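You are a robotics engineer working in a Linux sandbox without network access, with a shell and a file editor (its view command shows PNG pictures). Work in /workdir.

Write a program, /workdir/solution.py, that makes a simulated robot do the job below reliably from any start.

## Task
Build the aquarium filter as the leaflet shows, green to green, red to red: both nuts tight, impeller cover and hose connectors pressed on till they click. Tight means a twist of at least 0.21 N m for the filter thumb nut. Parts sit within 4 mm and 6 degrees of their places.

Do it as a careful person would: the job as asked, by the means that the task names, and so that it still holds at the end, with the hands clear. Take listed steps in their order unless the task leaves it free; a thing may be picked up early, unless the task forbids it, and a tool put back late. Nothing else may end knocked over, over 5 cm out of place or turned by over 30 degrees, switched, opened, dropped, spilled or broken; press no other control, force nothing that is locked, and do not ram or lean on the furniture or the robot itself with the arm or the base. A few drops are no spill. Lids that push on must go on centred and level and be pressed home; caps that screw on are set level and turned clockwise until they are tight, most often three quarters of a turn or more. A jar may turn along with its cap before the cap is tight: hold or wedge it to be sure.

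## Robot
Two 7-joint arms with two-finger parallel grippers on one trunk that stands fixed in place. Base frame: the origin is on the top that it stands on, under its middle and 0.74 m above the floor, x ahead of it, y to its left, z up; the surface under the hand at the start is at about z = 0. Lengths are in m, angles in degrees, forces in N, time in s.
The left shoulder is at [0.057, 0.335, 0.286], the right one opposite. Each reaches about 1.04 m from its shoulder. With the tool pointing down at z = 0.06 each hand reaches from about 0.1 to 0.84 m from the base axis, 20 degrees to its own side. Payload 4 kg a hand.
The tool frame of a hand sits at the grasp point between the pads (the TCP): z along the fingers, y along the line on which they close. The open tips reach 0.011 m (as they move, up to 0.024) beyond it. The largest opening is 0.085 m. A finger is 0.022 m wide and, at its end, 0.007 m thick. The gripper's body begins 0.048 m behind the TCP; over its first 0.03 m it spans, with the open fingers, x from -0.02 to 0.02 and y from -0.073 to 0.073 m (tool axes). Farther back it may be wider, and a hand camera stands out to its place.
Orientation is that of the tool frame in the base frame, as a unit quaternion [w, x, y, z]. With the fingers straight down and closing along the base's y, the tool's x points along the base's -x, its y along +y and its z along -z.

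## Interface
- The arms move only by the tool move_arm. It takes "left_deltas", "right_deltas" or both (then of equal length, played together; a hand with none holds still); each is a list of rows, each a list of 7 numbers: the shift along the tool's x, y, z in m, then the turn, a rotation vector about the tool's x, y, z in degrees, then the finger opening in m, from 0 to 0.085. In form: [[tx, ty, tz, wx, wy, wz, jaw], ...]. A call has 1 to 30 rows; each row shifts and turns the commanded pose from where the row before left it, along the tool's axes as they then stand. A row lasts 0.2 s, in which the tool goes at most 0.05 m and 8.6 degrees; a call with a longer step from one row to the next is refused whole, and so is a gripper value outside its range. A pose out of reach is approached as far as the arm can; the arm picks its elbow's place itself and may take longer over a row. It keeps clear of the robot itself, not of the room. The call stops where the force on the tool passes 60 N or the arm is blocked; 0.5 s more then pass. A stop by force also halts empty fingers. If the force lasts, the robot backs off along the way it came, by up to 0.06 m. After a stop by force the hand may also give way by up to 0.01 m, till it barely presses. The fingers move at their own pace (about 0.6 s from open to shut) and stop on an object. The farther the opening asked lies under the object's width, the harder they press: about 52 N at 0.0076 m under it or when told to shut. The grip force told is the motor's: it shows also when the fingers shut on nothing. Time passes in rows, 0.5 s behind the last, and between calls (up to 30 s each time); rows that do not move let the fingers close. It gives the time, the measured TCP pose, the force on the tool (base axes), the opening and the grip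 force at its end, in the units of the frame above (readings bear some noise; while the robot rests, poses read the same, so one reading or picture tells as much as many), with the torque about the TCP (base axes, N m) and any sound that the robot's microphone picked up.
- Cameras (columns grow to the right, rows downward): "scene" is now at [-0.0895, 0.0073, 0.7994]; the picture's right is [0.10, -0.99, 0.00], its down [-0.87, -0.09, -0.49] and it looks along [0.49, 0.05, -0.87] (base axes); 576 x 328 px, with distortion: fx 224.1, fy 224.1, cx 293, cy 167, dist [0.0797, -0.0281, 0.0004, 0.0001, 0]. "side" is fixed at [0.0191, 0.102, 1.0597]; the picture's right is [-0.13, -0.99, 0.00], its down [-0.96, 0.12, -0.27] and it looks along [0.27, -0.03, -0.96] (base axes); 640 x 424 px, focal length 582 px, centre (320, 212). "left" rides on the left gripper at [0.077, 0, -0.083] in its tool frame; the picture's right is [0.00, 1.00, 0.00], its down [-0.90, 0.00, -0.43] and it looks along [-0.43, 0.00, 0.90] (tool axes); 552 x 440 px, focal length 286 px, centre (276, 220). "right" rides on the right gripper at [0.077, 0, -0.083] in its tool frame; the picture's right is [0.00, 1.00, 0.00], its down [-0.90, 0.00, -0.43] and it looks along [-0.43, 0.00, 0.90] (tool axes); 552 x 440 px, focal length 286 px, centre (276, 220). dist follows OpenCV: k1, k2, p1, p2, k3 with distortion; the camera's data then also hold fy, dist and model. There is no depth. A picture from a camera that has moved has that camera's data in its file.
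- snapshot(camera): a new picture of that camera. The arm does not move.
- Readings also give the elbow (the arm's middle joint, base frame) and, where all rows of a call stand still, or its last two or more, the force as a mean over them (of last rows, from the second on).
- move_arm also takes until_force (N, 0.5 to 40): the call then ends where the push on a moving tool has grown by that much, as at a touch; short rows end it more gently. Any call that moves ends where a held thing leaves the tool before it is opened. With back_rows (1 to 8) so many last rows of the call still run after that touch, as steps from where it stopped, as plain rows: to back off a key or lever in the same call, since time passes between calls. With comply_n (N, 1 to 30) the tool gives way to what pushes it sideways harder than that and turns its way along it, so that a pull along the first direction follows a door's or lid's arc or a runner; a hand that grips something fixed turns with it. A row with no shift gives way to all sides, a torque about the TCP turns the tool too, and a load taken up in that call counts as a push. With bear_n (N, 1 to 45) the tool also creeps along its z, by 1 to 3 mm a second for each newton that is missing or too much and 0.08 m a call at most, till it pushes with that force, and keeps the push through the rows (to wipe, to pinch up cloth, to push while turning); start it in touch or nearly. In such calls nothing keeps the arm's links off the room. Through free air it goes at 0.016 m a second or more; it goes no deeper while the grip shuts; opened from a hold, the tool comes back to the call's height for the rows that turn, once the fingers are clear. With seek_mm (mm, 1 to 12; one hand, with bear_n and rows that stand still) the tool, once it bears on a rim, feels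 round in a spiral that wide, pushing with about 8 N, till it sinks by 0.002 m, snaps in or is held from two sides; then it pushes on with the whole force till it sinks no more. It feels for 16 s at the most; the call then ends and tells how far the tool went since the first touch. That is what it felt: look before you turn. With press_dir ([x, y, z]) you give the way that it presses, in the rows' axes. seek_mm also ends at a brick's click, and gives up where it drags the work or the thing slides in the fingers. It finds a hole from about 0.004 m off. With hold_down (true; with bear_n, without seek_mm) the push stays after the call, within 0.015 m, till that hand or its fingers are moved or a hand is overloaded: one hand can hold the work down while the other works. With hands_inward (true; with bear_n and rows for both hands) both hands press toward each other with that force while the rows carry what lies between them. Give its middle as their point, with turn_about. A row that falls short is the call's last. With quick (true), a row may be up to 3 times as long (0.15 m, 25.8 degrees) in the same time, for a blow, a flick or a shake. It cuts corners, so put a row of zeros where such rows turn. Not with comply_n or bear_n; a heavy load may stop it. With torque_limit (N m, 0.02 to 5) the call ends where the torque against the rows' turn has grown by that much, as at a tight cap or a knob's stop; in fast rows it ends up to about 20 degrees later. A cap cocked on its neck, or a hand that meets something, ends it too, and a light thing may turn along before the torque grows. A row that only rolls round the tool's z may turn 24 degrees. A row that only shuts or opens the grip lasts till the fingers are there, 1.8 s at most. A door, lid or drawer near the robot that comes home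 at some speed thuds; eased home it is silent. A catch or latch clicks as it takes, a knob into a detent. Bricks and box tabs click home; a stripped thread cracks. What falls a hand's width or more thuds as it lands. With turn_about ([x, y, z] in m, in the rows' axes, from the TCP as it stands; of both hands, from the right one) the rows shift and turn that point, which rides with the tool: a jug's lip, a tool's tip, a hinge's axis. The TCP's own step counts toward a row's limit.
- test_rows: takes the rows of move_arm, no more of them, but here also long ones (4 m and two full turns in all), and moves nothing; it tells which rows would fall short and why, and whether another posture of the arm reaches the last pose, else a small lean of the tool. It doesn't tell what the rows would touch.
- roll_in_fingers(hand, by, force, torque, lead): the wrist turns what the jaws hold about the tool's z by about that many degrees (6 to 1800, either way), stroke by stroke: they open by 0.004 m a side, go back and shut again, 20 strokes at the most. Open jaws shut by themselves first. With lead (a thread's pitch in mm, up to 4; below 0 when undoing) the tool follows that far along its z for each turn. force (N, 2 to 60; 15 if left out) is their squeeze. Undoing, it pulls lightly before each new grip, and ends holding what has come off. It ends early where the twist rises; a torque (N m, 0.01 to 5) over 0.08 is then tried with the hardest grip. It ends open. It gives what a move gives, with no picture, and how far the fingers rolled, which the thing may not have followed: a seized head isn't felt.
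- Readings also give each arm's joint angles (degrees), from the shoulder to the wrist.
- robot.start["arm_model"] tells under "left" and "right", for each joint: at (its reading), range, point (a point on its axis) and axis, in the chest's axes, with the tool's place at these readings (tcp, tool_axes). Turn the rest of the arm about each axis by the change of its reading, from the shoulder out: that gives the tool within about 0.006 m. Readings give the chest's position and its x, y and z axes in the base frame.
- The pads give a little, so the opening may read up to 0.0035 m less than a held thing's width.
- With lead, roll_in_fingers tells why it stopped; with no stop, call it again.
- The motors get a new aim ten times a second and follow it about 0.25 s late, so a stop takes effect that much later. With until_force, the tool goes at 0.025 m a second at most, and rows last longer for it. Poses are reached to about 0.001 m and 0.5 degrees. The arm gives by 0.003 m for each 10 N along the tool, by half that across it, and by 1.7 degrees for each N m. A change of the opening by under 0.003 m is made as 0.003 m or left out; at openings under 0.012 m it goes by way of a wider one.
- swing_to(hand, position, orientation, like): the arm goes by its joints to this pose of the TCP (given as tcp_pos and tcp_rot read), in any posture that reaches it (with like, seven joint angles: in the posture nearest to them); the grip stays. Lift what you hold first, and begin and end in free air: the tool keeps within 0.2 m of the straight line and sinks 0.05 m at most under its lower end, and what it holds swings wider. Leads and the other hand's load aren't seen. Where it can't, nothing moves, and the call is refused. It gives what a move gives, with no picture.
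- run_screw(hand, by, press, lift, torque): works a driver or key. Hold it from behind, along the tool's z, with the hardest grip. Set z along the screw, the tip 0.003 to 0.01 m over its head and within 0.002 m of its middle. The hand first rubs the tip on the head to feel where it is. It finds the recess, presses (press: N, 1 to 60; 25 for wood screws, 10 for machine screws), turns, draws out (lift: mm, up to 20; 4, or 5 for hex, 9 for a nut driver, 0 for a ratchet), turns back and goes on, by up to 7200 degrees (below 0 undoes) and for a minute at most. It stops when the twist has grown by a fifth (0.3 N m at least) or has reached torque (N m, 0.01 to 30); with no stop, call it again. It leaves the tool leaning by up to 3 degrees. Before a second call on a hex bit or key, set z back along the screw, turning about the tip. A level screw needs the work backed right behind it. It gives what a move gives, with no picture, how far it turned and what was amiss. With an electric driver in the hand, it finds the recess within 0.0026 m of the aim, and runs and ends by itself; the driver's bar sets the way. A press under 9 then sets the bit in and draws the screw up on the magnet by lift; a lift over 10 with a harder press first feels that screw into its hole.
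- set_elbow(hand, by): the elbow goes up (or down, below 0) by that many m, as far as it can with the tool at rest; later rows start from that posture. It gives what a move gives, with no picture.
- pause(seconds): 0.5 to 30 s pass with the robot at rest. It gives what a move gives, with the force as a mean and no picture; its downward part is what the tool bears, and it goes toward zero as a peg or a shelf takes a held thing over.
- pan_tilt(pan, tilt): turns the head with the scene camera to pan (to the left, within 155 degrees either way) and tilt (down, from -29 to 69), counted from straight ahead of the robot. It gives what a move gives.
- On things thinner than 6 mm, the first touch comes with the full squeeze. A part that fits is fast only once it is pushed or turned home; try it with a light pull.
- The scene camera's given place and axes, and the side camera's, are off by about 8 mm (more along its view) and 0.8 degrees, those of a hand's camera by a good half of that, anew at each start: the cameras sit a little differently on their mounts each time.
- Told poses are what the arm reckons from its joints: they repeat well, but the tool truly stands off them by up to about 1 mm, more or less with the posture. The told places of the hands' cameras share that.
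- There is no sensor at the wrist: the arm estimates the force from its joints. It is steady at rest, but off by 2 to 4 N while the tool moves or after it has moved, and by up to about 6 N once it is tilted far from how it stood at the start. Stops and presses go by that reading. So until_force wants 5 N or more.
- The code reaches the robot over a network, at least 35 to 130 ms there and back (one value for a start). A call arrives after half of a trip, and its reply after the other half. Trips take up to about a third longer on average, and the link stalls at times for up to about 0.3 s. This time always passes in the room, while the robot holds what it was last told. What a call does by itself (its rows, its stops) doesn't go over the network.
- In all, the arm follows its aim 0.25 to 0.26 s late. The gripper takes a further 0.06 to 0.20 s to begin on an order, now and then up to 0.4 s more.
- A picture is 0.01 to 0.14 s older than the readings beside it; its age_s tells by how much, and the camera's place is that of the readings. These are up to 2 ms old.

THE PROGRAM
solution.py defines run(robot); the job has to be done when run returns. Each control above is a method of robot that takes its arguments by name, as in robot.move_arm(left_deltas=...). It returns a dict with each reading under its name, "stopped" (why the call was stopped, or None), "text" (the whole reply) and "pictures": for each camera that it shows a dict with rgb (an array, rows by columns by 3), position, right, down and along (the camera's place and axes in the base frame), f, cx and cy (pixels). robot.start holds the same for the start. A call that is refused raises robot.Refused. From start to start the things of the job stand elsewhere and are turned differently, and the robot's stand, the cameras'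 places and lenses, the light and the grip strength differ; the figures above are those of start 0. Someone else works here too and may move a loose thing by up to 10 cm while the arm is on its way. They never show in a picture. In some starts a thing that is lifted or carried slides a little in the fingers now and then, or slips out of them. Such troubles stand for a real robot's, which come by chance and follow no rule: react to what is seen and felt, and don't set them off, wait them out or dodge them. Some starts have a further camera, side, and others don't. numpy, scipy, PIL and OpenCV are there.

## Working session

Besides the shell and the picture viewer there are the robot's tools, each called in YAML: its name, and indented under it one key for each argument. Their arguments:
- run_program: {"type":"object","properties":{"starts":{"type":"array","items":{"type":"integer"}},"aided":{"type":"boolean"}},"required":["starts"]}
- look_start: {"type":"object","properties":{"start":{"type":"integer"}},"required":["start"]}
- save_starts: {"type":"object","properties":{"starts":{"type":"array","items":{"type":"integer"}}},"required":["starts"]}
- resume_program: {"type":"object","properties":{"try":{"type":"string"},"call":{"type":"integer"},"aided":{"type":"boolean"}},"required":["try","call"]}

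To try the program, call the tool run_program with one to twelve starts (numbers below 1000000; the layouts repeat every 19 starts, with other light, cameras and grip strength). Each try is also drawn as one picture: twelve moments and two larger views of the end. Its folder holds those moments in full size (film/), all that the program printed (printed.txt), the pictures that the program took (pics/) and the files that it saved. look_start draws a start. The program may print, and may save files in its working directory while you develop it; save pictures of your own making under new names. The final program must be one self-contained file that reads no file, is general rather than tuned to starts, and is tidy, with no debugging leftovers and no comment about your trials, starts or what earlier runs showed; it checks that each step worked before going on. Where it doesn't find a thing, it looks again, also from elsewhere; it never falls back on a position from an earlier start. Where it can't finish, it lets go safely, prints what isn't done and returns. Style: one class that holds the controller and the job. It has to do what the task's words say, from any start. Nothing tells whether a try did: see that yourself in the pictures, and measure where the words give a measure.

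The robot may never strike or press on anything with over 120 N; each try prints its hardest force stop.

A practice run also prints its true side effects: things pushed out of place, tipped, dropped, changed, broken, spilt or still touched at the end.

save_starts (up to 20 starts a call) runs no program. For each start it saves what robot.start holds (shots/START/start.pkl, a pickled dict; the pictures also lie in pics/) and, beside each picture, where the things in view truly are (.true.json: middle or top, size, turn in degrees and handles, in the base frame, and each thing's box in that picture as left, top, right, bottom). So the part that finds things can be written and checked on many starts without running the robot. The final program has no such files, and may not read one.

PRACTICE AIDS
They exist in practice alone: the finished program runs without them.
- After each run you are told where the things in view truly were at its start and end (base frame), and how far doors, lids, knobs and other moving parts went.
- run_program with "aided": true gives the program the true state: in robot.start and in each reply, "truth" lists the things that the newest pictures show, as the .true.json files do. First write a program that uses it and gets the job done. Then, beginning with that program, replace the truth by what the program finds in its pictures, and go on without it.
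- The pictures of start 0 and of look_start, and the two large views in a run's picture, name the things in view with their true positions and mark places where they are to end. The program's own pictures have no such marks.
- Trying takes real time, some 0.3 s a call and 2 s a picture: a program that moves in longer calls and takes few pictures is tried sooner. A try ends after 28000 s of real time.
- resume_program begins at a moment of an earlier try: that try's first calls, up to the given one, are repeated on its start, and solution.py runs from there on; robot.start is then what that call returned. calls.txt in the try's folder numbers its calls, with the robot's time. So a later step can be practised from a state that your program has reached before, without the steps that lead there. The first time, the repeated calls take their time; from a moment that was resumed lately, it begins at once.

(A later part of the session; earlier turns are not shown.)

```bash
cd /workdir && cat src/d_find.py src/e_arm.py
```

```text
# ---------------------------------------------------------------- finding things by their colours

def table_balance(images):
    """Gains that bring the table, which fills most of the pictures, to its usual colour."""
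    pixels = np.concatenate([image[::4, ::4].reshape(-1, 3) for image in images])
    hue, strength, value = cv2.cvtColor(pixels[None] / 255, cv2.COLOR_RGB2HSV)[0].T
    return WOOD_COLOUR / np.median(pixels[(abs(hue - 35) < 12) & (abs(strength - 0.55) < 0.25) & (value > 0.25)], 0)


def colours_in(image):
    """The class of each pixel of a balanced picture."""
    hue, strength, value = cv2.split(cv2.cvtColor(cv2.GaussianBlur(image, (0, 0), 0.6) / 255, cv2.COLOR_RGB2HSV))
    table = np.quantile(np.r_[hue[(abs(hue - 36) < 12) & (strength > 0.35) & (value > 0.3)], [35] * 500], 0.3)
    vivid = strength + 0.42 * value
    rules = ((DARK, value < 0.2),
             (BLUE, (abs(hue - 212) < 17) & (strength > 0.55) & (strength * value > 0.22)),
             (GREEN, (abs(hue - 122) < 30) & (strength > 0.4)),
             (TEAL, (abs(hue - 168) < 20) & (strength > 0.2)),
             (RED, (abs(hue - 188) > 175) & (strength > 0.4)),
             (ORANGE, (strength > 0.5) & (hue < np.where(vivid > 1.1, 33, 26))),
             (YELLOW, (hue > table + 5) & (hue < 65) & (vivid > 0.93)),
             (WOOD, (abs(hue - 40) < 20) & (strength > np.maximum(0.3, 0.8 - value / 2))),
             (DARK, value < 0.37))
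    return np.select([rule for _, rule in rules], [colour for colour, _ in rules], PALE).astype(np.uint16)


def silhouette(view, form, frame):
    """Which pixels a posed shape covers."""
    mask = np.zeros(view.image.shape[:2], np.uint8)
    for solid in form.solids:
        points = carry(frame, outline(solid, 0.01)[:, 0] if solid.radii is not None else corners(solid))
        if (carry(inverse(view.frame), points)[:, 2] > 0.005).all():
            cv2.fillConvexPoly(mask, cv2.convexHull(np.rint(project(view, points)).astype(np.int32)), 1)
    return mask


def grown(mask, pixels):
    return cv2.dilate(mask.astype(np.uint8), np.ones((2 * pixels + 1,) * 2, np.uint8)) > 0


def level_map(view, values, height):
    """What a picture shows of a level plane, on the grid of the table's map; zero where it shows nothing."""
    plane = np.array([[CELL, 0, MAP_CORNER[0]], [0, CELL, MAP_CORNER[1]], [0, 0, height], [0, 0, 1]])
    lens = np.array([[view.focal, 0, view.centre[0]], [0, view.focal, view.centre[1]], [0, 0, 1]])
    homography = lens @ (inverse(view.frame) @ plane)[:3]
    ahead = np.add.outer(np.arange(MAP_SIZE[1]) * homography[2, 1], np.arange(MAP_SIZE[0]) * homography[2, 0])
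    flags = cv2.INTER_NEAREST | cv2.WARP_INVERSE_MAP
    return cv2.warpPerspective(values, homography, MAP_SIZE, flags=flags) * (ahead + homography[2, 2] > 0)


def count_views(views, colours, height):
    """For each cell of a level plane, how many views show one of the colours there, and how many show it at all."""
    shown = np.array([level_map(view, view.wiped, height) for view in views])
    return ((shown & colours) > 0).sum(0), (shown > KNOWN).sum(0)


def shaded(colours):
    """Pale things look dark in a shadow."""
    return colours | DARK if colours & PALE else colours


def guesses(sort, rest, views):
    """Poses at which cuts through a resting part lie on its colours while the space round them does not."""
    reach, cuts = round(sort.size / CELL) + 4, []
    for mark in sort.marks:
        points = carry(rest, mark.skin)
        for height in np.quantile(points[:, 2], (0.15, 0.85)):
            cut = np.zeros((2 * reach + 1,) * 2, np.float32)
            near = np.rint(16 * (points[np.abs(points[:, 2] - height) < 0.006, :2] / CELL + reach))
            cv2.fillConvexPoly(cut, cv2.convexHull(near.astype(np.int32)), 1, shift=4)
            around = grown(cut, 3) & ~grown(cut, 1)
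            hits, seen = count_views(views, shaded(mark.colours), height)
            cuts.append((np.float32(hits / (seen + 0.5)), np.float32(cut / cut.sum() - 0.7 * around / around.sum())))
    yaws = range(0, 360, 10 if reach < 20 else 6)
    turns = [cv2.getRotationMatrix2D((reach, reach), -yaw, 1) for yaw in yaws]
    scores = np.array([sum(cv2.filter2D(votes, -1, cv2.warpAffine(cut, turned, cut.shape)) for votes, cut in cuts)
                       for turned in turns]) / len(cuts)
    best = scores.max(0)
    peaks = np.argwhere((best == cv2.dilate(best, np.ones((7, 7)))) & (best > 0.2))
    for row, column in sorted(peaks, key=lambda peak: -best[tuple(peak)])[:6]:
        place = pose(*MAP_CORNER + CELL * np.array([column, row])) @ turn(Z, yaws[scores[:, row, column].argmax()])
        yield best[row, column], place @ rest
        if len(sort.twins) == 1 or sort.round and abs(rest[2, 2]) < 0.9:
            yield best[row, column], place @ turn(Z, 180) @ rest


def colours_at(view, points):
    """The colours that a view shows at points; zero where they are out of sight."""
    pixels = project(view, points)[None].astype(np.float32)
    return cv2.remap(view.colours, pixels, None, cv2.INTER_NEAREST)[0] * visible(view, points)


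def views_on(sort, frame, views):
    """The views that show a posed part best, and the largest share of it that any of them shows."""
    points = carry(frame, sort.skin[::1 + len(sort.skin) // 40])
    shares = np.array([(colours_at(view, points) > 0).mean() for view in views])
    worth = shares / [np.linalg.norm(view.frame[:3, 3] - frame[:3, 3]) for view in views]
    return [views[k] for k in np.argsort(-worth)[:5] if worth[k] >= 0.3 * worth.max()], shares.max()


def fill(sort, frame, views):
    """Share of a posed part and of its marks that the views show in the right colours."""
    shares = []
    for mark in sort.marks:
        inner = carry(frame, 0.8 * mark.skin[::1 + len(mark.skin) // 150] + 0.2 * mark.skin.mean(0))
        shown = np.concatenate([colours_at(view, inner) for view in views])
        shares.append((((shown & shaded(mark.colours)) > 0).sum() + 3) / ((shown > 0).sum() + 4))
    return np.mean(shares)


def match(sort, frame, views, freedom, reach=12):
    """Fits a part near a pose on the views that show it best, and tells whether it is there."""
    views = views_on(sort, frame, views)[0]
    found = fit(sort.form, frame, views, freedom, reach)
    found.fill = fill(sort, found.frame, views)
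    found.there = found.score > 0.42 and found.fill > (0.25 if found.score > 0.68 and found.count > 50 else 0.5)
    found.worth = found.score + found.fill / 2
    return found


def play(sort, frame, shift, lift=0.0):
    """Freedom of a part to shift, to turn by as much as moves its outline that far, and to lean unless it stands flat.

    Of the round parts only the impeller shows how it is turned about its axis.
    """
    spin = 0 if sort.round and abs(frame[2, 2]) > 0.9 else math.degrees(shift / sort.size)
    freedom = loose(frame, shift, spin, lift, 0.05 if frame[2, 2] > 0.9 and frame[2, 3] < 0.003 else 1.5)
    return np.r_[freedom, [[0, 0, 0, 0, 0, min(0.3, shift / 0.008)]]] if sort.form is IMPELLER else freedom


def adrift(sort, shift):
    """Freedom of a part to shift, and to turn about its middle by as much as moves its outline a little farther."""
    return np.diag([shift] * 3 + [1.3 * shift / sort.size] * 3) @ adjoint(pose(*sort.middle)).T


def propped(sort, frame, things, view):
    """Whether a posed part lies close by one of the things, and sinks neither into the table nor into a part known in the view."""
    core = carry(frame, (sort.skin + sort.middle) / 2)
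    sunk = max((distance(form, carry(inverse(place), core)) < 0).mean() for form, place in view.hiders)
    return (sunk < 0.15 and carry(frame, sort.skin)[:, 2].min() > -0.004
            and (distance(sort.form, carry(inverse(frame), things[:, :3])) - things[:, 3]).min() < 0.015)


def best_of(matches):
    return max((found for found in matches if found.there), key=lambda found: found.worth, default=None)


def halo(sort, frame, views):
    """Share of the space round a posed part that the views show in the part's colours."""
    masks = [silhouette(view, sort.form, frame) for view in views]
    around = np.concatenate([view.wiped[grown(mask, 6) & ~grown(mask, 2)] for view, mask in zip(views, masks)])
    return ((around & sort.colours) > 0).sum() / ((around > 0).sum() + 1)


def signs(view, colours, clutter):
    """How much each pixel speaks for a thing of these colours: most where it has one that nothing known accounts for."""
    shown, behind = view.colours & shaded(colours), np.zeros(view.colours.shape, bool)
    pixels = np.rint(project(view, clutter[:, :3])).astype(int)[:, ::-1]
    behind[tuple(pixels[((pixels >= 0) & (pixels < behind.shape)).all(1)].T)] = True
    usual = view.usual | grown(behind, 6) * np.uint16(PALE | DARK)
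    strange = cv2.morphologyEx(np.uint8((shown & ~usual) > 0), cv2.MORPH_CLOSE, np.ones((5, 5))) > 0
    rules = [strange, (shown & colours) > 0, (shown > 0) | (view.colours == 0), view.wiped == KNOWN]
    return cv2.GaussianBlur(np.float32(np.select(rules, [1, 0.15, 0, -0.3], -1)), (0, 0), 1)


def lumps(sort, views, area):
    """Places over an area of the map at which the views agree on a lump of a part's colours and size."""
    heights, size, levels = np.arange(0.006, 0.17, 2 * CELL), sort.size / CELL, []
    for height in heights:
        shown = np.array([level_map(view, np.mean(view.signs, 0), height) for view in views])
        votes = np.maximum(shown.sum(0) / ((shown != 0).sum(0) + 2), 0) ** 2
        levels.append(cv2.GaussianBlur(votes * area, (0, 0), size / 3) - cv2.blur(votes, (round(3 * size) | 1,) * 2))
    best = np.max(levels, 0)
    peaks = np.argwhere((best == cv2.dilate(best, np.ones((9, 9)))) & (best > 0.001))
    return [np.r_[MAP_CORNER + CELL * np.array([column, row]), heights[np.argmax([level[row, column] for level in levels])]]
            for row, column in sorted(peaks, key=lambda peak: -best[tuple(peak)])]


def tumbles(sort, views, place, tops, rest):
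    """Poses near a place and on the map's tops at which a part's outline holds the most signs of it; the best first.

    The part is tilted as in the rest, or in any way if none is given.
    """
    rng = np.random.default_rng(0)
    marks = [facets(mark.form, rng, 40 if k else 200) for k, mark in enumerate(sort.marks)]

    def rate(turns, places):
        surfaces = [(points - sort.middle) @ turns + places[:, None] for points, _ in marks]
        over = surfaces[0][..., 2] - tops[map_cells(surfaces[0])]
        score = -(over < -0.003).mean(1) / 2 - 5 * np.maximum(over.min(1), 0) - 0.03 * ((places - place) ** 2).sum(1) / sort.size ** 2
        for view in views:
            sight = turns @ (view.frame[:3, 3] - place) / np.linalg.norm(view.frame[:3, 3] - place)
            for shown, surface, (_, normals) in zip(view.signs, surfaces, marks):
                score += (sample(shown, project(view, surface)) * np.abs(sight @ normals.T)).sum(1) / (200 * len(views))
        return score

    axes, kept = (np.ones(3), 40) if rest is None else (Z, 6)
    turns = (LEVEL if rest is None else rest)[:3, :3].T @ Rotation.from_rotvec(axes * rng.uniform(-3.2, 3.2, (75 * kept, 3))).as_matrix()
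    places = place + 0.25 * sort.size * rng.normal(size=(len(turns), 3))
    best = np.argsort(-rate(turns, places))[:kept]
    for spread in np.geomspace(0.3, 0.04, 14):
        parents = np.repeat(best, 20)
        steps = spread * rng.normal(size=(len(parents), 6))
        steps[::20] = 0
        turns = turns[parents] @ Rotation.from_rotvec(axes * steps[:, :3]).as_matrix()
        places = places[parents] + 0.4 * sort.size * steps[:, 3:]
        scores = rate(turns, places)
        best = scores.reshape(kept, 20).argmax(1) + 20 * np.arange(kept)
    return [pose(*places[k], turns[k].T) @ pose(*-sort.middle) for k in sorted(best, key=lambda k: -scores[k])]


def alike(sort, first, second):
    """Whether a part looks much the same at two poses."""
    turned = angle(first[:3, 2], second[:3, 2]) / 2 if sort.round else min(gap_between(first, second @ twin)[1] for twin in sort.twins)
    return turned < 10 and np.linalg.norm(carry(first, sort.middle) - carry(second, sort.middle)) < 0.008


def odd_guesses(sort, views, things):
    """The likeliest poses of a part that leans on one of the things or lies on top of it, fitted to the edges in view."""
    for view in views:
        view.signs = [signs(view, mark.colours, things[things[:, 3] > 0]) for mark in sort.marks]
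    tops, chosen = cv2.erode(relief(things, 2 * CELL), np.ones((5, 5))), []
    for place, count in zip(lumps(sort, views, relief(things, sort.size) > 0), (8, 4, 3)):
        best = views_on(sort, pose(*place - sort.middle), views)[0]
        for rest in [*sort.rests, None]:
            enough = len(chosen) + (count if rest is None else 1)
            for frame in tumbles(sort, best, place, tops, rest):
                if len(chosen) < enough and not any(alike(sort, frame, other) for other in chosen):
                    chosen.append(frame)
    return [match(sort, frame, views, adrift(sort, 0.004)).frame for frame in chosen]


def hunt(sort, views, likely, clutter, things=None, seat=None):
    """Looks for a part off the clutter: at the likely poses, and all over the table in any way that it can lie there.

    Given the things on the table, it also looks on and against them, and given the part's seat, in that.
    """
    def rated(found, doubt=0.0):
        best, share = views_on(sort, found.frame, views)
        found.halo = halo(sort, found.frame, best)
        found.worth -= found.halo / 2 + 4 / (found.count + 1) + doubt
        found.there &= share > 0.15 and (not doubt or found.score > 0.52 and found.count > 90)
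        return found

    def lying(frame):
        found = rated(match(sort, frame, views, play(sort, frame, 0.004), 8))
        found.there &= not taken[map_cells(carry(found.frame, sort.middle))]
        return found

    taken = relief(clutter, CELL)
    usual = list(map(lying, likely))
    if things is None and any(found.there and found.score > 0.55 for found in usual):
        return best_of(usual)
    ranked = sorted(((2 * score + fill(sort, frame, views_on(sort, frame, views)[0]), frame)
                     for rest in sort.rests for score, frame in guesses(sort, rest, views)), key=lambda guess: -guess[0])
    others = [lying(frame) for _, frame in ranked[:12]]
    if things is not None:
        odd = (match(sort, frame, views, adrift(sort, 0.002), 8) for frame in odd_guesses(sort, views, things))
        others += [rated(found, 0.06) for found in odd if propped(sort, found.frame, things, views[0])]
    if seat is not None:
        others += [rated(found, 0.03) for found in seat_fits(sort, seat, views)]
    return best_of(usual + [found for found in others if found.halo < 0.45])


def blank_out(view, balls):
    """Marks what the balls cover in a view as not shown."""
    local = carry(inverse(view.frame), balls[:, :3])
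    for pixel, place, radius in zip(project(view, balls[:, :3]), local, balls[:, 3]):
        if place[2] > 0.12:
            size = view.focal * radius * np.linalg.norm(place) / place[2] ** 2
            cv2.circle(view.colours, np.rint(pixel).astype(int).tolist(), round(size), 0, -1)


def wipe(views, sort, frame):
    """Marks a part as known in the views, so that it is not found again, and notes the colours that it accounts for."""
    for view in views:
        mask = grown(silhouette(view, sort.form, frame), 2) & (view.colours > 0)
        colours, counts = np.unique(view.colours[mask] & sort.colours, return_counts=True)
        view.wiped[mask] = KNOWN
        view.usual[mask] |= colours[counts > 0.2 * mask.sum()].sum().astype(np.uint16)
        view.hiders.append((sort.form, frame))


def leftovers(views):
    """Balls on the surface of all else that stands on the table ahead of the robot and shows in the views."""
    heights, solid = np.arange(0.008, 0.3, 2 * CELL), []
    support = np.broadcast_to(MAP_CORNER[0] + CELL * np.arange(MAP_SIZE[0]) > 0, MAP_SIZE[::-1])
    for level, height in enumerate(heights):
        wood, seen = count_views(views, WOOD | YELLOW, height)
        free = wood + (height > 0.04) * count_views(views, KNOWN, height)[0]
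        filled = (seen - wood >= 2) & (free <= 0.25 * (seen - wood))
        solid.append(support & (cv2.morphologyEx(np.uint8(filled), cv2.MORPH_OPEN, np.ones((3, 3))) > 0))
        support = grown(solid[-1], level % 2)
    solid = np.array(solid)[:, ::2, ::2]
    level, row, column = np.nonzero(solid & ~ndimage.binary_erosion(solid, border_value=1))
    return np.c_[MAP_CORNER + 2 * CELL * np.c_[column, row], heights[level], np.full(len(level), CELL)]


def table_spots(views, feet):
    """Places that are surely on the table: among its things, or close by them where the views show bare wood."""
    hull = cv2.convexHull(np.float32(feet)[:, :2].copy())
    wood, seen = count_views(views, WOOD, 0)
    bare = cv2.blur(np.float32(wood > 0.5 * seen + 0.5), (31, 31))
    places = itertools.product(np.arange(0.1, 0.6, 0.03), np.arange(-0.8, 0.8, 0.03))
    return np.array([place for place in places
                     if cv2.pointPolygonTest(hull, place, True) > (-0.13 if bare[map_cells(np.array(place))] > 0.9 else 0)])


# ---------------------------------------------------------------- arm kinematics

def spins(axis, degrees):
    """Rotation matrices about one axis for an array of angles."""
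    cross = np.cross(np.eye(3), axis)
    radians = np.radians(degrees)[..., None, None]
    return np.eye(3) + np.sin(radians) * cross + (1 - np.cos(radians)) * (cross @ cross)


def arm_chain(model, chest):
    """The told arm model, stretched out to zero joint angles."""
    back, axes, points = np.eye(4), [], []
    for axis, point, reading in zip(model['axis'], model['point'], model['at']):
        axes.append(back[:3, :3] @ axis / np.linalg.norm(axis))
        points.append(carry(back, np.add(point, chest)))
        back = pose(*points[-1]) @ turn(axes[-1], -reading) @ pose(*-points[-1]) @ back
    tool = back @ pose(*np.add(model['tcp'], chest), np.transpose(model['tool_axes']))
    return Record(axes=np.array(axes), points=np.array(points), tool=tool, limits=np.array(model['range']))


def forward(chain, joints):
    """Tool poses and the places of the joints for an array of joint angles."""
    rotation = np.eye(3)
    places = [np.broadcast_to(chain.points[0], joints.shape[:-1] + (3,))]
    for k, link in enumerate(np.diff(np.r_[chain.points, [chain.tool[:3, 3]]], axis=0)):
        rotation = rotation @ spins(chain.axes[k], joints[..., k])
        places.append(places[-1] + rotation @ link)
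    tools = np.zeros(joints.shape[:-1] + (4, 4))
    tools[..., :3, :3], tools[..., :3, 3], tools[..., 3, 3] = rotation @ chain.tool[:3, :3], places[-1], 1
    return tools, np.stack(places[:-1], -2)


def postures(chain, tools):
    """Joint angles for each tool pose, each swing of the elbow and both bends of the shoulder.

    Also gives how many degrees each posture keeps from the joints' limits (below zero: out of reach).
    """
    tools = np.asarray(tools)[:, None]
    shoulder = np.r_[chain.points[0, :2], chain.points[1, 2]]
    upper, lower, hand = np.diff(np.r_[chain.points[1::2, 2], chain.tool[2, 3]])
    swing, bend = np.radians(ELBOW_SWINGS)[:, None], np.repeat((1, -1), len(ELBOW_SWINGS) // 2)
    aim = tools[..., :3, 3] + 0 * swing
    for _ in range(3):
        line = aim - hand * tools[..., :3, 2] - shoulder
        reach = np.linalg.norm(line, axis=-1, keepdims=True)
        unit = line / reach
        side = np.cross(unit, Z)
        side /= np.linalg.norm(side, axis=-1, keepdims=True) + 1e-9
        lean = np.clip((upper ** 2 + reach ** 2 - lower ** 2) / (2 * upper * reach), -1, 1)
        elbow = lean * unit + np.sqrt(1 - lean ** 2) * (np.cos(swing) * np.cross(side, unit) + np.sin(swing) * side)
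        rotation, joints = np.eye(3), []
        for k, way, sign in ((0, elbow, bend), (2, line - upper * elbow, 1), (4, tools[..., :3, 2], 1)):
            way = (way[..., None, :] @ rotation)[..., 0, :]
            fall = np.cross(chain.axes[k + 1], Z)
            joints.append(np.degrees(np.arctan2(sign * (way @ np.cross(chain.axes[k], fall)), sign * (way @ fall))))
            joints.append(sign * np.degrees(np.arctan2(np.hypot(way[..., 0], way[..., 1]), way[..., 2])))
            rotation = rotation @ spins(chain.axes[k], joints[-2]) @ spins(chain.axes[k + 1], joints[-1])
        way = (tools[..., None, :3, 0] @ rotation)[..., 0, :]
        joints.append(np.degrees(np.arctan2(way @ np.cross(chain.axes[6], chain.tool[:3, 0]), way @ chain.tool[:3, 0])))
        joints = np.stack(joints, -1)
        miss = tools[..., :3, 3] - forward(chain, joints)[0][..., :3, 3]
        aim = aim + miss
    room = np.minimum(joints - chain.limits[:, 0], chain.limits[:, 1] - joints)
    room[..., 3] = np.minimum(room[..., 3], joints[..., 3] - 20)
    return joints, np.where(np.linalg.norm(miss, axis=-1) < 0.01, room.min(-1), -1)
```

```bash
cd /workdir && cat src/f_parts.py src/g_builder.py
```

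```text
# ---------------------------------------------------------------- the parts and their places

def grips(width, tip, squeeze, leans, yaws=(0,), fits=True, base=LEVEL, drop=0):
    """Ways to hold a part, each with the tool's pose in the part's frame.

    The fingers close on the width, by squeeze more than that, and reach down to the height tip over the base (all in
    mm). They lean about the line on which they close. With a grip that fits, the part can go into the filter,
    though it may have to drop the last mm of its way.
    """
    made = []
    for yaw, lean in itertools.product(yaws, sorted({sign * lean for lean in leans for sign in (1, -1)})):
        corner = BITE * abs(math.cos(math.radians(lean))) + 11 * MM * abs(math.sin(math.radians(lean)))
        pinch = base @ turn(Z, yaw) @ pose(z=tip * MM + corner) @ turn(Y, lean)
        made.append(Record(frame=pinch @ pose(z=fingertip(width * MM) - BITE) @ DOWN, width=width * MM,
                           squeeze=squeeze * MM, lean=abs(lean), fits=fits, drop=drop * MM, rough=False))
    return made


def rough_grips(part):
    """Grips from all round on the top of a part however it lies. It may shift in them, so they only serve to move it."""
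    made = []
    for yaw in range(0, 180, 15):
        points = carry(turn(Z, -yaw) @ part.frame, part.sort.skin)
        points = points[points[:, 2] > points[:, 2].max() - 0.03]
        low, high = points.min(0), points.max(0)
        base = inverse(part.frame) @ turn(Z, yaw) @ pose(*(low + high)[:2] / 2, low[2])
        width = round((high - low)[1] / MM)
        if width * MM < OPEN - 0.008:
            made += grips(width, 3, width, (0, 15, 30, 45, 60), (0, 180), False, base)
    return [Record(**{**vars(grip), 'rough': True}) for grip in made]


def overturned(middle):
    return pose(z=2 * middle[2]) @ turn(Y, 180)


def kind(form, colours, marks=(), tilts=(LEVEL,), yaws=(0,), holds=(), entry=0):
    """A sort of part: how it looks, how it can lie, and how it is held.

    Marks are colours with the shapes that show them. Turned by the yaws it looks the same, and a plain box does so
    upside down too. Entry is how far (mm) over its seat it first meets the filter.
    """
    rim = np.concatenate([outline(solid, 0.002)[:, 0] for solid in form.solids])
    middle, upright = (rim.min(0) + rim.max(0)) / 2, [turn(Z, yaw) for yaw in yaws]
    twins = upright + [twin @ overturned(middle) for twin in upright if len(form.solids) == 1]
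    rests = [pose(*-carry(tilt, middle)[:2], -carry(tilt, rim)[:, 2].min()) @ tilt for tilt in tilts]
    return Record(form=form, skin=skin(form), middle=middle, size=np.linalg.norm((rim - middle), axis=1).max(),
                  colours=colours, marks=[Record(colours=shown, form=mark, skin=skin(mark)) for shown, mark in ((colours, form), *marks)],
                  rests=rests, upright=upright, twins=twins, round=len(yaws) > 6, grips=holds, entry=entry * MM)


def with_part(sort, part, seat):
    """The filter's kind once a part sits in it."""
    added = [Record(**{**vars(solid), 'frame': seat @ solid.frame}) for solid in part.form.solids]
    return kind(shape(*sort.form.solids, *added, step=3), sort.colours | part.colours)


def medium(form, colours, thickness, tip, squeeze):
    return kind(form, colours, tilts=(LEVEL, turn(Y, 90), turn(X, 90)), yaws=(0, 180), entry=90,
                holds=grips(78.7, tip, squeeze, (0, 15, 30, 45)) + grips(78.7, 60, squeeze, (60, 90), fits=False)
                + grips(thickness, 65, min(squeeze, 10), (0, 30, 45, 60, 90), [90], False))


def lid_grips():
    """The lid would hide the case from a camera that leans over it, so such grips only serve to move it."""
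    holds = grips(43, 38, 7, (0, 15, 30, 45), (90, 270))
    for grip in holds:
        grip.fits = grip.frame[2, 0] < 0.01
    return holds


def connector(colours, mark):
    by_barbs, by_socket = grips(15, 22.5, 10, [0]), grips(23.6, 1.5, 4, (20, 40, 50, 60, 80, 100, 120), fits=False)
    by_ends = grips(48, -6, 4, (0, 15), (90, 270), False, pose(z=24 * MM) @ turn(Y, 90))
    return kind(CONNECTOR, colours, [(mark, CONNECTOR)], (LEVEL, turn(Y, 101)), ALL_ROUND, by_barbs + by_socket + by_ends, 10.5)


ALL_ROUND = range(0, 360, 30)
TUMBLING = (20, 35, 45, 55, 75, 90, 105, 120, 135)
KINDS = {
    'case': kind(CASE, PALE | DARK,
                 holds=[grip for y in (-43, 43) for grip in grips(4, 52, 4, (0, 20), (0, 180), False, pose(-25 * MM, y * MM))]),
    'lid': kind(LID, DARK | RED | GREEN, [(RED, shape(drum((36, 38), 16, 58))), (GREEN, shape(drum((36, 38), 16, -58)))],
                (LEVEL, turn(X, 90), turn(X, -90)), holds=lid_grips(), entry=50),
    'carbon cartridge': medium(CARBON, ORANGE, 30.4, 70, 3),
    'blue foam': medium(FOAM, BLUE, 38.8, 66, 20),
    'black foam': medium(FOAM, DARK, 38.8, 66, 20),
    'stand': kind(STAND, TEAL | PALE | DARK, [(TEAL, shape(block((5, 65), 48, (0, 5))))]),
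    'grid': kind(GRID, PALE | DARK, tilts=(LEVEL, turn(Y, 90)), yaws=(0, 180), entry=64,
                 holds=grips(80, 70, 3, (0, 15, 30, 45)) + grips(80, 70, 3, [30], drop=12) + grips(80, 50, 3, (60, 90), fits=False)),
    'cover': kind(COVER, PALE, tilts=[turn(Y, tilt) for tilt in (0, 90, 138, 180)], yaws=ALL_ROUND, entry=9,
                  holds=grips(16, 21.5, 6, [0]) + grips(44, 1.5, 4, TUMBLING, fits=False)),
    'nut': kind(NUT, PALE, tilts=[turn(Y, tilt) for tilt in (0, 90, 180)], yaws=ALL_ROUND, entry=14,
                holds=grips(27, 4, 4, [0]) + grips(27, 1.5, 4, TUMBLING, fits=False)),
    'impeller': kind(IMPELLER, YELLOW | DARK, [(YELLOW, shape(drum((28, 43), 12)))],
                     [turn(Y, tilt) for tilt in (0, 76, 180)], range(0, 360, 60),
                     grips(26, 36, 2.5, [0], drop=2) + grips(28, 20, 5, TUMBLING, fits=False)
                     + grips(14, 1.5, 4, (75, 90, 105), fits=False), entry=36),
    'red connector': connector(RED | ORANGE, RED),
    'green connector': connector(GREEN, GREEN),
}
STAND_SLOTS = [pose(x * MM, 0, 5 * MM) for x in (-50, -5, 5, 50)]
LEAFLET = [('impeller', 71, 32.5), ('cover', 71, 60.5), ('grid', 1.4, 6), ('grid', -52.3, 6), ('carbon cartridge', 24, 6),
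           ('blue foam', -25.4, 6), ('black foam', -77.7, 6), ('lid', 0, 70), ('nut', 110, 106), ('nut', -110, 106),
           ('red connector', 58, 106.7), ('green connector', -58, 106.7)]


def near_by(sort, frame, views, shift):
    """Fits a standing part that should be within the shift of a pose, but may have been pushed farther."""
    close = match(sort, frame, views, play(sort, frame, shift, 0.0006))
    starts = [pose(*0.012 * np.array(step)) @ frame for step in itertools.product((-1, 0, 1), repeat=2)]
    rough = max((match(sort, start, views, play(sort, start, 0.005), 24) for start in starts), key=lambda found: found.worth)
    far = match(sort, rough.frame, views, play(sort, rough.frame, 0.001, 0.0006))
    return far if far.worth > close.worth + 0.05 and far.count > 0.8 * close.count else close


def in_fingers(load, views, slides, swivels):
    """Fits a held part, starting from downward slides and from swivels between the fingers; small changes are preferred.

    One picture hardly shows depth, so the part is taken not to slide sideways.
    """
    sort, tool = load.part.sort, views[0].tool
    if sort.form is FOAM:
        half = np.where(np.abs(load.hold[1, :3]) > 0.7, views[0].gap / 2, FOAM.halves[0]) / MM
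        sort = Record(**{**vars(sort), 'form': shape(block(*half, pose(*sort.middle)), step=3)})
    pinch = pose(z=fingertip(load.grip.width) - BITE)
    before, down = inverse(pinch) @ load.hold, -tool[2, :3]
    doubt = block_diag([0.002 * down, 0.0002 * Y, 0.0001 * np.cross(down, Y)], *np.radians([0.3, 2.5, 0.5]))

    def fitted(slide, swivel):
        start = pose(*slide * down) @ turn(Y, swivel) @ before
        found = fit(sort.form, tool @ pinch @ start, views, doubt @ adjoint(inverse(start)).T, 14)
        change = twist_of(inverse(tool @ pinch) @ found.frame @ inverse(before))
        found.slide, found.swivel, found.fill = change[:3] @ down, math.degrees(change[4]), fill(sort, found.frame, views)
        found.worth = (found.score + (found.fill - halo(sort, found.frame, views)) / 3
                       - 3 * abs(found.slide) - abs(found.swivel) / 250)
        return found

    best = max(itertools.starmap(fitted, itertools.product(slides, swivels)), key=lambda found: found.worth)
    return fitted(best.slide, best.swivel)


def seat_fits(sort, seat, views):
    """Fits of a part at all heights at which it can stick over its seat."""
    starts = [raised(seat, height) for height in np.arange(0, sort.entry + 0.008, 0.005)]
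    return [match(sort, start, views, play(sort, start, 0.0004 if sort.round else 0.001, 0.0012), 8) for start in starts]


def in_seat(sort, seat, views):
    """The best fit of a part in or over its seat; the seat itself is preferred."""
    fits = seat_fits(sort, seat, views)
    for found in fits:
        found.worth -= 0.1 * (found.frame[2, 3] > seat[2, 3] + 0.003)
    return best_of(fits)


def raised(frame, height):
    return pose(z=height) @ frame


def backed(tool, height):
    """A tool pose raised so that fingers on either side of a part slide off it, however they slant."""
    up = Z - tool[2, 1] * tool[:3, 1]
    return pose(*min(height, 0.05) * up[:2] / max(up[2], 0.5), height) @ tool


def at_height(frame, height):
    return raised(frame, height - frame[2, 3])


def beads(points, radius):
    """Balls (x, y, z, radius) strung closely along a line through the points."""
    string = np.concatenate([np.linspace(a, b, 2 + int(np.linalg.norm(np.subtract(b, a)) / 0.02))
                             for a, b in itertools.pairwise(points)])
    return np.c_[string, np.full(len(string), radius)]


def balls_on(part):
    return np.pad(carry(part.frame, part.sort.skin), ((0, 0), (0, 1)))


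def apart(part, other):
    return cdist(balls_on(part), balls_on(other)).min()


def mast(pan):
    """Balls that fill the mast: its foot, the plate on that, and the leaning pole, which turn with the head."""
    plate, pole = carry(turn(Z, pan), [[(-0.11, 0, 0.1), (0.055, 0, 0.1)], [(0, 0, 0.1), (-0.12, 0, 0.8)]])
    return np.r_[beads([0 * Z, 0.04 * Z], 0.058), beads([0.05 * Z, 0.08 * Z], 0.04), beads(plate, 0.028), beads(pole, 0.025)]


def clearance(form, frames, balls):
    """How far the shape keeps from the balls, at each of its poses."""
    if not len(frames):
        return np.zeros(0)
    swept = np.concatenate([carry(frame, form.corners) for frame in frames])
    for axis in (1, 0, 2):
        balls = balls[abs(balls[:, axis] - np.clip(balls[:, axis], swept[:, axis].min(), swept[:, axis].max())) < balls[:, 3] + 0.04]
    low, high, gaps = form.corners.min(0), form.corners.max(0), []
    for frame in frames:
        local = carry(inverse(frame), balls[:, :3])
        near = (np.maximum(low - local, local - high).max(1) - balls[:, 3]) < 0.04
        gaps.append((distance(form, local[near]) - balls[near, 3]).min(initial=0.04))
    return np.array(gaps)


def map_cells(points):
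    """Rows and columns of the table's map under the points."""
    cells = np.clip((points[..., :2] - MAP_CORNER) / CELL, 0, np.subtract(MAP_SIZE, 1)).astype(int)
    return cells[..., 1], cells[..., 0]


def relief(balls, berth):
    """Map of how high the balls reach within a berth round each cell."""
    tops = np.zeros(MAP_SIZE[::-1], np.float32)
    np.maximum.at(tops, map_cells(balls), balls[:, 2] + balls[:, 3])
    return cv2.dilate(tops, cv2.getStructuringElement(cv2.MORPH_ELLIPSE, (2 * round(berth / CELL) + 1,) * 2))


def arc(start, goal, bulge, yaw):
    """Poses at height zero on a bulging way from one pose to another, turning by the yaw about the vertical."""
    way = (goal - start)[:2, 3]
    aside = bulge * np.array([-way[1], way[0]]) / (np.linalg.norm(way) + 1e-9)
    facing = pose(rotation=start[:3, :3])
    tipping = twist_of(inverse(turn(Z, yaw) @ facing) @ pose(rotation=goal[:3, :3]))
    count = int(np.clip(max((np.linalg.norm(way) + abs(bulge)) / 0.022, gap_between(start, goal)[1] / 7, abs(yaw) / 7), 2, 26))
    return [pose(*start[:2, 3] + share * way + 4 * share * (1 - share) * aside) @ turn(Z, share * yaw) @ facing
            @ nudge(share * tipping) for share in np.linspace(0, 1, count + 1)]


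def lowest(form, frame):
    return carry(frame, form.corners)[:, 2].min()


def repeats(visits, hand, goal):
    """How many of the visits brought this hand to much the same pose."""
    return sum(other == hand and np.less(gap_between(goal, earlier), (0.03, 25)).all() for other, earlier in visits)


def points_down(tool, slant=0.25):
    """Whether a tool pose reaches down steeply enough, with its fingers closing along a line of this slant at most."""
    return tool[2, 2] < -0.42 and abs(tool[2, 1]) < slant


# ---------------------------------------------------------------- the robot and its job

class FilterBuilder:
    """Drives the two arms and builds the filter. A setback raises RuntimeError, and the step is tried again."""

    def __init__(self, robot):
        self.robot, self.reading = robot, robot.start
        self.chains = {hand: arm_chain(robot.start['arm_model'][hand], robot.start['chest position']) for hand in HANDS}
        self.aims = {hand: self.tool(hand) for hand in HANDS}
        self.jaw = {hand: OPEN for hand in HANDS}
        self.cameras = {}
        self.hand, self.load = 'right', None
        self.parts = [Record(name=name, sort=sort, frame=None, seat=None, lost=True, vague=False, fast=False, rolled=0)
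                      for name, sort in KINDS.items() for _ in range(2 if name in ('grid', 'nut') else 1)]
        self.filter, self.slid, self.setback = self.parts[0], False, None
        self.clutter = np.zeros((0, 4))
        self.spots = np.zeros((0, 2))
        self.arms = {hand: np.r_[self.pedestals(), self.parked_arm(OTHER[hand])] for hand in HANDS}
        self.tried, self.barred, self.shunned, self.searches = [], [], [], 0

    # ------------------------------------------------------------ controller

    @staticmethod
    def expect(condition, trouble):
        if not condition:
            raise RuntimeError(trouble)

    def call(self, control, **arguments):
        self.reading = getattr(self.robot, control)(**arguments)
        if self.load and self.load.part.name in SNAP_ON:
            self.load.part.fast |= any(word in str(self.reading.get('heard')) for word in ('snap', 'click'))
        return self.reading['stopped']

    def tool(self, hand=None):
        hand = hand or self.hand
        w, x, y, z = self.reading[hand + '_tcp_rot']
        return pose(*self.reading[hand + '_tcp_pos'], Rotation.from_quat([x, y, z, w]).as_matrix())

    def joints(self, hand):
        return np.array(self.reading[hand + '_joint angles'])

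    def felt(self, name):
        return self.reading[f'{self.hand}_{name}']

    @property
    def aim(self):
        """The commanded pose of the working hand, which the rows of its next call start from."""
        return self.aims[self.hand]

    @property
    def held(self):
        """The load, if it is in the working hand."""
        return self.load if self.load and self.load.hand == self.hand else None

    def follow(self, goal):
        shift, turned = gap_between(goal, self.tool())
        self.aims[self.hand] = goal if shift < 0.0025 and turned < 1.2 else self.tool()

    def glide(self, goal, pace=0.035, via=(), **options):
        """Moves the tool straight to the goal, by the pace (m) a row at most; tells why it stopped short, if it did."""
        start, rows = self.aim, []
        for here, there in itertools.pairwise([start, *via, goal]):
            shift, turned = gap_between(here, there)
            rows += rows_between(here, there, max(1, math.ceil(max(shift / pace, turned / 7.5) - 1e-6)), self.jaw[self.hand])
        for first in range(0, len(rows), 30):
            stopped = self.call('move_arm', **{self.hand + '_deltas': rows[first:first + 30]}, **options)
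            if 'left the tool' in str(stopped) and self.grasps() and not via:
                self.aims[self.hand] = self.tool()
                return self.glide(goal, pace, **options)
            if stopped:
                twist, got = twist_of(inverse(start) @ goal), (inverse(start) @ self.tool())[:3, 3]
                goal = start @ nudge(twist * (got @ twist[:3]) / (twist[:3] @ twist[:3] + 1e-12))
                break
        self.follow(goal)
        return stopped

    def can_pass(self, poses):
        """Whether the arm can lead the tool through the poses from where it is."""
        rows = [rows_between(here, there, 1, self.jaw[self.hand])[0] for here, there in itertools.pairwise([self.aim, *poses])]
        return 'short' not in self.robot.test_rows(**{self.hand + '_deltas': rows})['text']

    def arrive(self, goal):
        """Checks that the hand got to the goal. Where it falls short, it does not go again."""
        if gap_between(goal, self.tool())[0] > 0.004:
            self.barred += self.tried[-1:]
            raise RuntimeError('the hand fell short')

    def move(self, goal, pace=0.035):
        """Moves all the way, and downward with care. After a press the arm's aim lies under the tool, hence the second go."""
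        guard = {'until_force': 12} if goal[2, 3] < self.aim[2, 3] - 0.005 else {}
        for _ in range(2):
            stopped = self.glide(goal, pace, **guard)
            self.expect(not stopped, stopped)
            if gap_between(goal, self.tool())[0] < 0.004:
                break
        self.arrive(goal)

    def feel(self, goal, pace, force):
        """Moves till the push has grown by the force; tells whether it met something."""
        stopped = self.glide(goal, pace, until_force=force)
        self.expect('left the tool' not in str(stopped), stopped)
        if not stopped:
            self.arrive(goal)
        return bool(stopped)

    def push_line(self):
        """The way to push so as to press straight down: inward, as the arm bows outward under the load."""
        return -(turn(Z, heading(self.aim[:3, 3] - self.chains[self.hand].points[0])) @ turn(Y, BOWING))[:3, 2]

    def bear(self, force, way, shift=(0, 0), **options):
        """Pushes with a force for a while, after a level shift."""
        jaw = self.jaw[self.hand]
        rows = rows_between(self.aim, pose(*shift) @ self.aim, 1, jaw) + rows_between(LEVEL, LEVEL, 4, jaw)
        self.call('move_arm', **{self.hand + '_deltas': rows}, bear_n=force, press_dir=(way @ self.aim[:3, :3]).tolist(), **options)
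        self.aims[self.hand] = self.tool()

    def ease(self):
        """Takes back a push that the arm still keeps up."""
        for _ in range(3):
            if self.felt('wrist_force')[2] > 5:
                self.glide(pose(*-GIVE * self.felt('wrist_force')[2] * self.push_line()) @ self.aim)

    def set_jaw(self, gap):
        self.jaw[self.hand] = float(np.clip(gap, 0, OPEN))
        self.glide(self.aim)

    def grasps(self):
        return self.felt('finger_force') > 1.5 and self.felt('finger_gap') > 0.002

    def swing(self, joints, splits):
        """Swings to a posture, halving a refused way so many times at most; tells whether the arm got there."""
        goal = forward(self.chains[self.hand], joints)[0]
        x, y, z, w = Rotation.from_matrix(goal[:3, :3]).as_quat().tolist()
        try:
            stopped = self.call('swing_to', hand=self.hand, position=goal[:3, 3].tolist(), orientation=[w, x, y, z],
                                like=joints.tolist())
        except self.robot.Refused:
            halfway = (self.joints(self.hand) + joints) / 2
            return splits > 0 and self.swing(halfway, splits - 1) and self.swing(joints, splits - 1)
        self.follow(goal)
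        self.expect(not stopped, stopped)
        return True

    # ------------------------------------------------------------ keeping clear

    def mast(self):
        return mast(self.reading['head pan, tilt'][0])

    def pedestals(self):
        return np.concatenate([beads([chain.points[0] * (1, 1, 0), chain.points[1]], ARM_RADIUS) for chain in self.chains.values()])

    def parked_arm(self, hand):
        joints, room = postures(self.chains[hand], [PARKING[hand]])
        tool, places = forward(self.chains[hand], joints[0, room[0].argmax()])
        return np.r_[beads([*places[1::2], tool[:3, 3]], ARM_RADIUS), [[*places[1], SHOULDER_RADIUS]]]

    def body(self, hand):
        """Balls that fill the robot's frame and the other arm where it is parked."""
        return np.r_[self.mast(), self.arms[hand]]

    def standing(self, but=None):
        """The parts whose places are known, save the one in the hand."""
        return [part for part in self.parts if not part.lost and part is not but and not (self.load and part is self.load.part)]

    def things(self, but=None):
        """Balls that stand for all that is on the table; the filter counts even while it is out of sight."""
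        parts = self.standing(but)
        if self.filter.lost and self.filter.frame is not None:
            parts.append(self.filter)
        return np.concatenate([self.clutter, *map(balls_on, parts)])

    def stances(self, hand, goals, rise):
        """For each goal and posture, the joint angles so far over it and how awkward it is to go down from there."""
        joints, room = postures(self.chains[hand], [raised(goal, height) for goal in goals for height in (0, rise)])
        links = forward(self.chains[hand], joints)[1][..., 3:6:2, :]
        forearm = np.linspace(links[..., 0, :], links[..., 1, :], 5)
        body = self.body(hand)
        body = body[np.linalg.norm(body[:, :2] - self.chains[hand].points[0, :2], axis=1) > 0.02]
        spare = (cdist(forearm.reshape(-1, 3), body[:, :3]) - body[:, 3]).min(1).reshape(forearm.shape[:-1]).min(0)
        cost = (np.where(room > 3, np.maximum(25 - room, 0) / 10, np.inf) + np.abs(ELBOW_SWINGS) / 60
                + np.abs(joints[..., [0, 2, 6]]).sum(-1) / 400 + np.maximum(0.11 - spare, 0) * 60)
        return joints[1::2], cost.reshape(len(goals), 2, -1).max(1)

    def easiest(self, hand, goals, gap, but=None, rise=0.17):
        """Cost and number of the tool pose that is easiest to go down to with this opening."""
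        numbers = [k for k, goal in enumerate(goals) if points_down(goal, 0.58) and not repeats(self.barred, hand, goal)]
        best = (np.inf, None)
        if numbers:
            costs = self.stances(hand, [goals[k] for k in numbers], rise)[1].min(1)
            costs += [4 * repeats(self.tried, hand, goals[k]) ** 2 + 12 * abs(goals[k][2, 1]) for k in numbers]
            whole, balls = gripper(gap, True), np.r_[self.things(but), self.body(hand)]
            for cost, k in sorted(zip(costs, numbers)):
                if cost + 1 < best[0] and lowest(whole, goals[k]) > 0:
                    room = clearance(whole, [backed(goals[k], share * rise) for share in (0, 0.12, 0.3, 0.6, 1)], balls).min()
                    if room > 0.0007:
                        best = min(best, (cost + 0.02 / min(room, 0.02), k))
        return best

    def travel(self, hand, goal):
        """Gets the other arm out of the way and brings the hand straight over the goal."""
        self.park(OTHER[hand])
        self.hand = hand
        self.tried.append((hand, goal))
        self.cross(goal)

    def park(self, hand):
        if gap_between(self.tool(hand), PARKING[hand])[0] > 0.02:
            self.hand = hand
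            self.cross(PARKING[hand])

    def swept(self):
        """The shapes that move with the working hand, each with its pose on the tool."""
        load = [(self.load.part.sort.form, self.load.hold)] if self.held else []
        return [(gripper(self.jaw[self.hand], True), LEVEL), *load]

    def keeps_off_robot(self, path):
        """Whether hand and load keep clear of the robot on a way, or at least as clear as at its ends."""
        rooms = (clearance(form, path @ hold, self.body(self.hand)) for form, hold in self.swept())
        return all(room.min() > min(0.02, room[0], room[-1]) - MM for room in rooms)

    def passes(self, joints):
        """Whether a swing to a posture keeps hand and load off the table, all that stands on it, and the robot."""
        path, balls = forward(self.chains[self.hand], np.linspace(self.joints(self.hand), joints, 30))[0], self.things()
        return all(min(lowest(form, frame) for frame in path @ hold) > 0.07
                   and clearance(form, path @ hold, balls[balls[:, 2] > 0.04]).min() > 0.03
                   for form, hold in self.swept()) and self.keeps_off_robot(path)

    def vault(self, goal, splits=0):
        """Rises and swings over the goal, in the easiest posture that a clear way leads to; tells whether one did."""
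        for height in TRAVEL_HEIGHT + np.arange(5) * 0.04:
            if self.aim[2, 3] < height - 0.002:
                stopped = self.glide(at_height(self.aim, height))
                self.expect(not stopped, stopped)
            (ends,), (cost,) = self.stances(self.hand, [goal], max(0, height - goal[2, 3]))
            cost = cost + np.abs(ends - self.joints(self.hand)).sum(1) / 600
            for k in np.argsort(cost)[:min(4, np.isfinite(cost).sum())]:
                if self.passes(ends[k]) and self.swing(ends[k], splits):
                    return True
        return False

    def routes(self, goal):
        """Ways to a pose straight over the goal that follow the heights of what stands below, the lowest and shortest first.

        Loose parts get a wide berth, as someone may have moved them since they were seen.
        """
        loose = [balls_on(part) for part in self.standing(self.filter) if part.sort.grips]
        tops = np.maximum(relief(self.things(), 0.028), relief(np.concatenate([np.zeros((0, 4)), *loose]), 0.1))
        tops += 0.02 if self.held and self.held.sure else 0.08
        points = np.concatenate([carry(hold, np.r_[form.corners, skin(form, 0.015)]) for form, hold in self.swept()])
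        least = (heading(goal[:3, 1]) - heading(self.aim[:3, 1]) + 180) % 360 - 180
        yaws, routes = [yaw for yaw in (least - 360, least, least + 360) if abs(yaw) < 330], []
        for yaw, bulge in itertools.product(yaws, (0, 0.08, -0.08, 0.2, -0.2, 0.35, -0.35)):
            flat = arc(self.aim, goal, bulge, yaw)
            if min(frame[0, 3] for frame in flat) < min(0.15, self.aim[0, 3], goal[0, 3]) - 0.02:
                continue
            swept = np.array([carry(frame, points) for frame in flat])
            heights = ndimage.maximum_filter1d((tops[map_cells(swept)] - swept[..., 2]).max(1), 3)
            heights[-1] = max(heights[-1], goal[2, 3])
            for floor in (0, TRAVEL_HEIGHT):
                route = np.array([raised(frame, max(height, floor)) for frame, height in zip(flat, heights)])
                places = np.array([self.aim, *route, goal])[:, :3, 3]
                steps = np.linalg.norm(np.diff(places, axis=0), axis=1)
                routes.append((steps @ (0.05 + (places[1:, 2] + places[:-1, 2]) / 2) + abs(yaw) / 1e4, route))
        return [route for _, route in sorted(routes, key=lambda pair: pair[0])]

    def convey(self, goal):
        """Glides over the goal by the best route that keeps off the robot and that the arm can go; tells whether one did."""
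        for route in self.routes(goal):
            if self.keeps_off_robot(route) and self.can_pass([*route, goal]):
                stopped = self.glide(route[-1], 0.025, list(route[:-1]))
                self.expect(not stopped, stopped)
                return gap_between(route[-1], self.tool())[0] < 0.01
        return False

    def reaches(self, goal):
        """Takes the hand over the goal if one move can. A load is kept low."""
        first, second = (self.convey, self.vault) if self.held else (self.vault, self.convey)
        return first(goal) or second(goal) or self.vault(goal, 2)

    def cross(self, goal):
        """Brings the hand straight over the goal, by way of the open room ahead of where it starts and ends if need be."""
        def ahead(frame):
            return pose(0.35 - frame[0, 3]) @ at_height(frame, max(frame[2, 3], TRAVEL_HEIGHT))

        arrived = (self.reaches(goal) or self.convey(ahead(self.aim)) and self.reaches(goal)
                   or self.reaches(ahead(goal)) and self.reaches(goal))
        self.expect(arrived, f'the {self.hand} hand finds no way')
```

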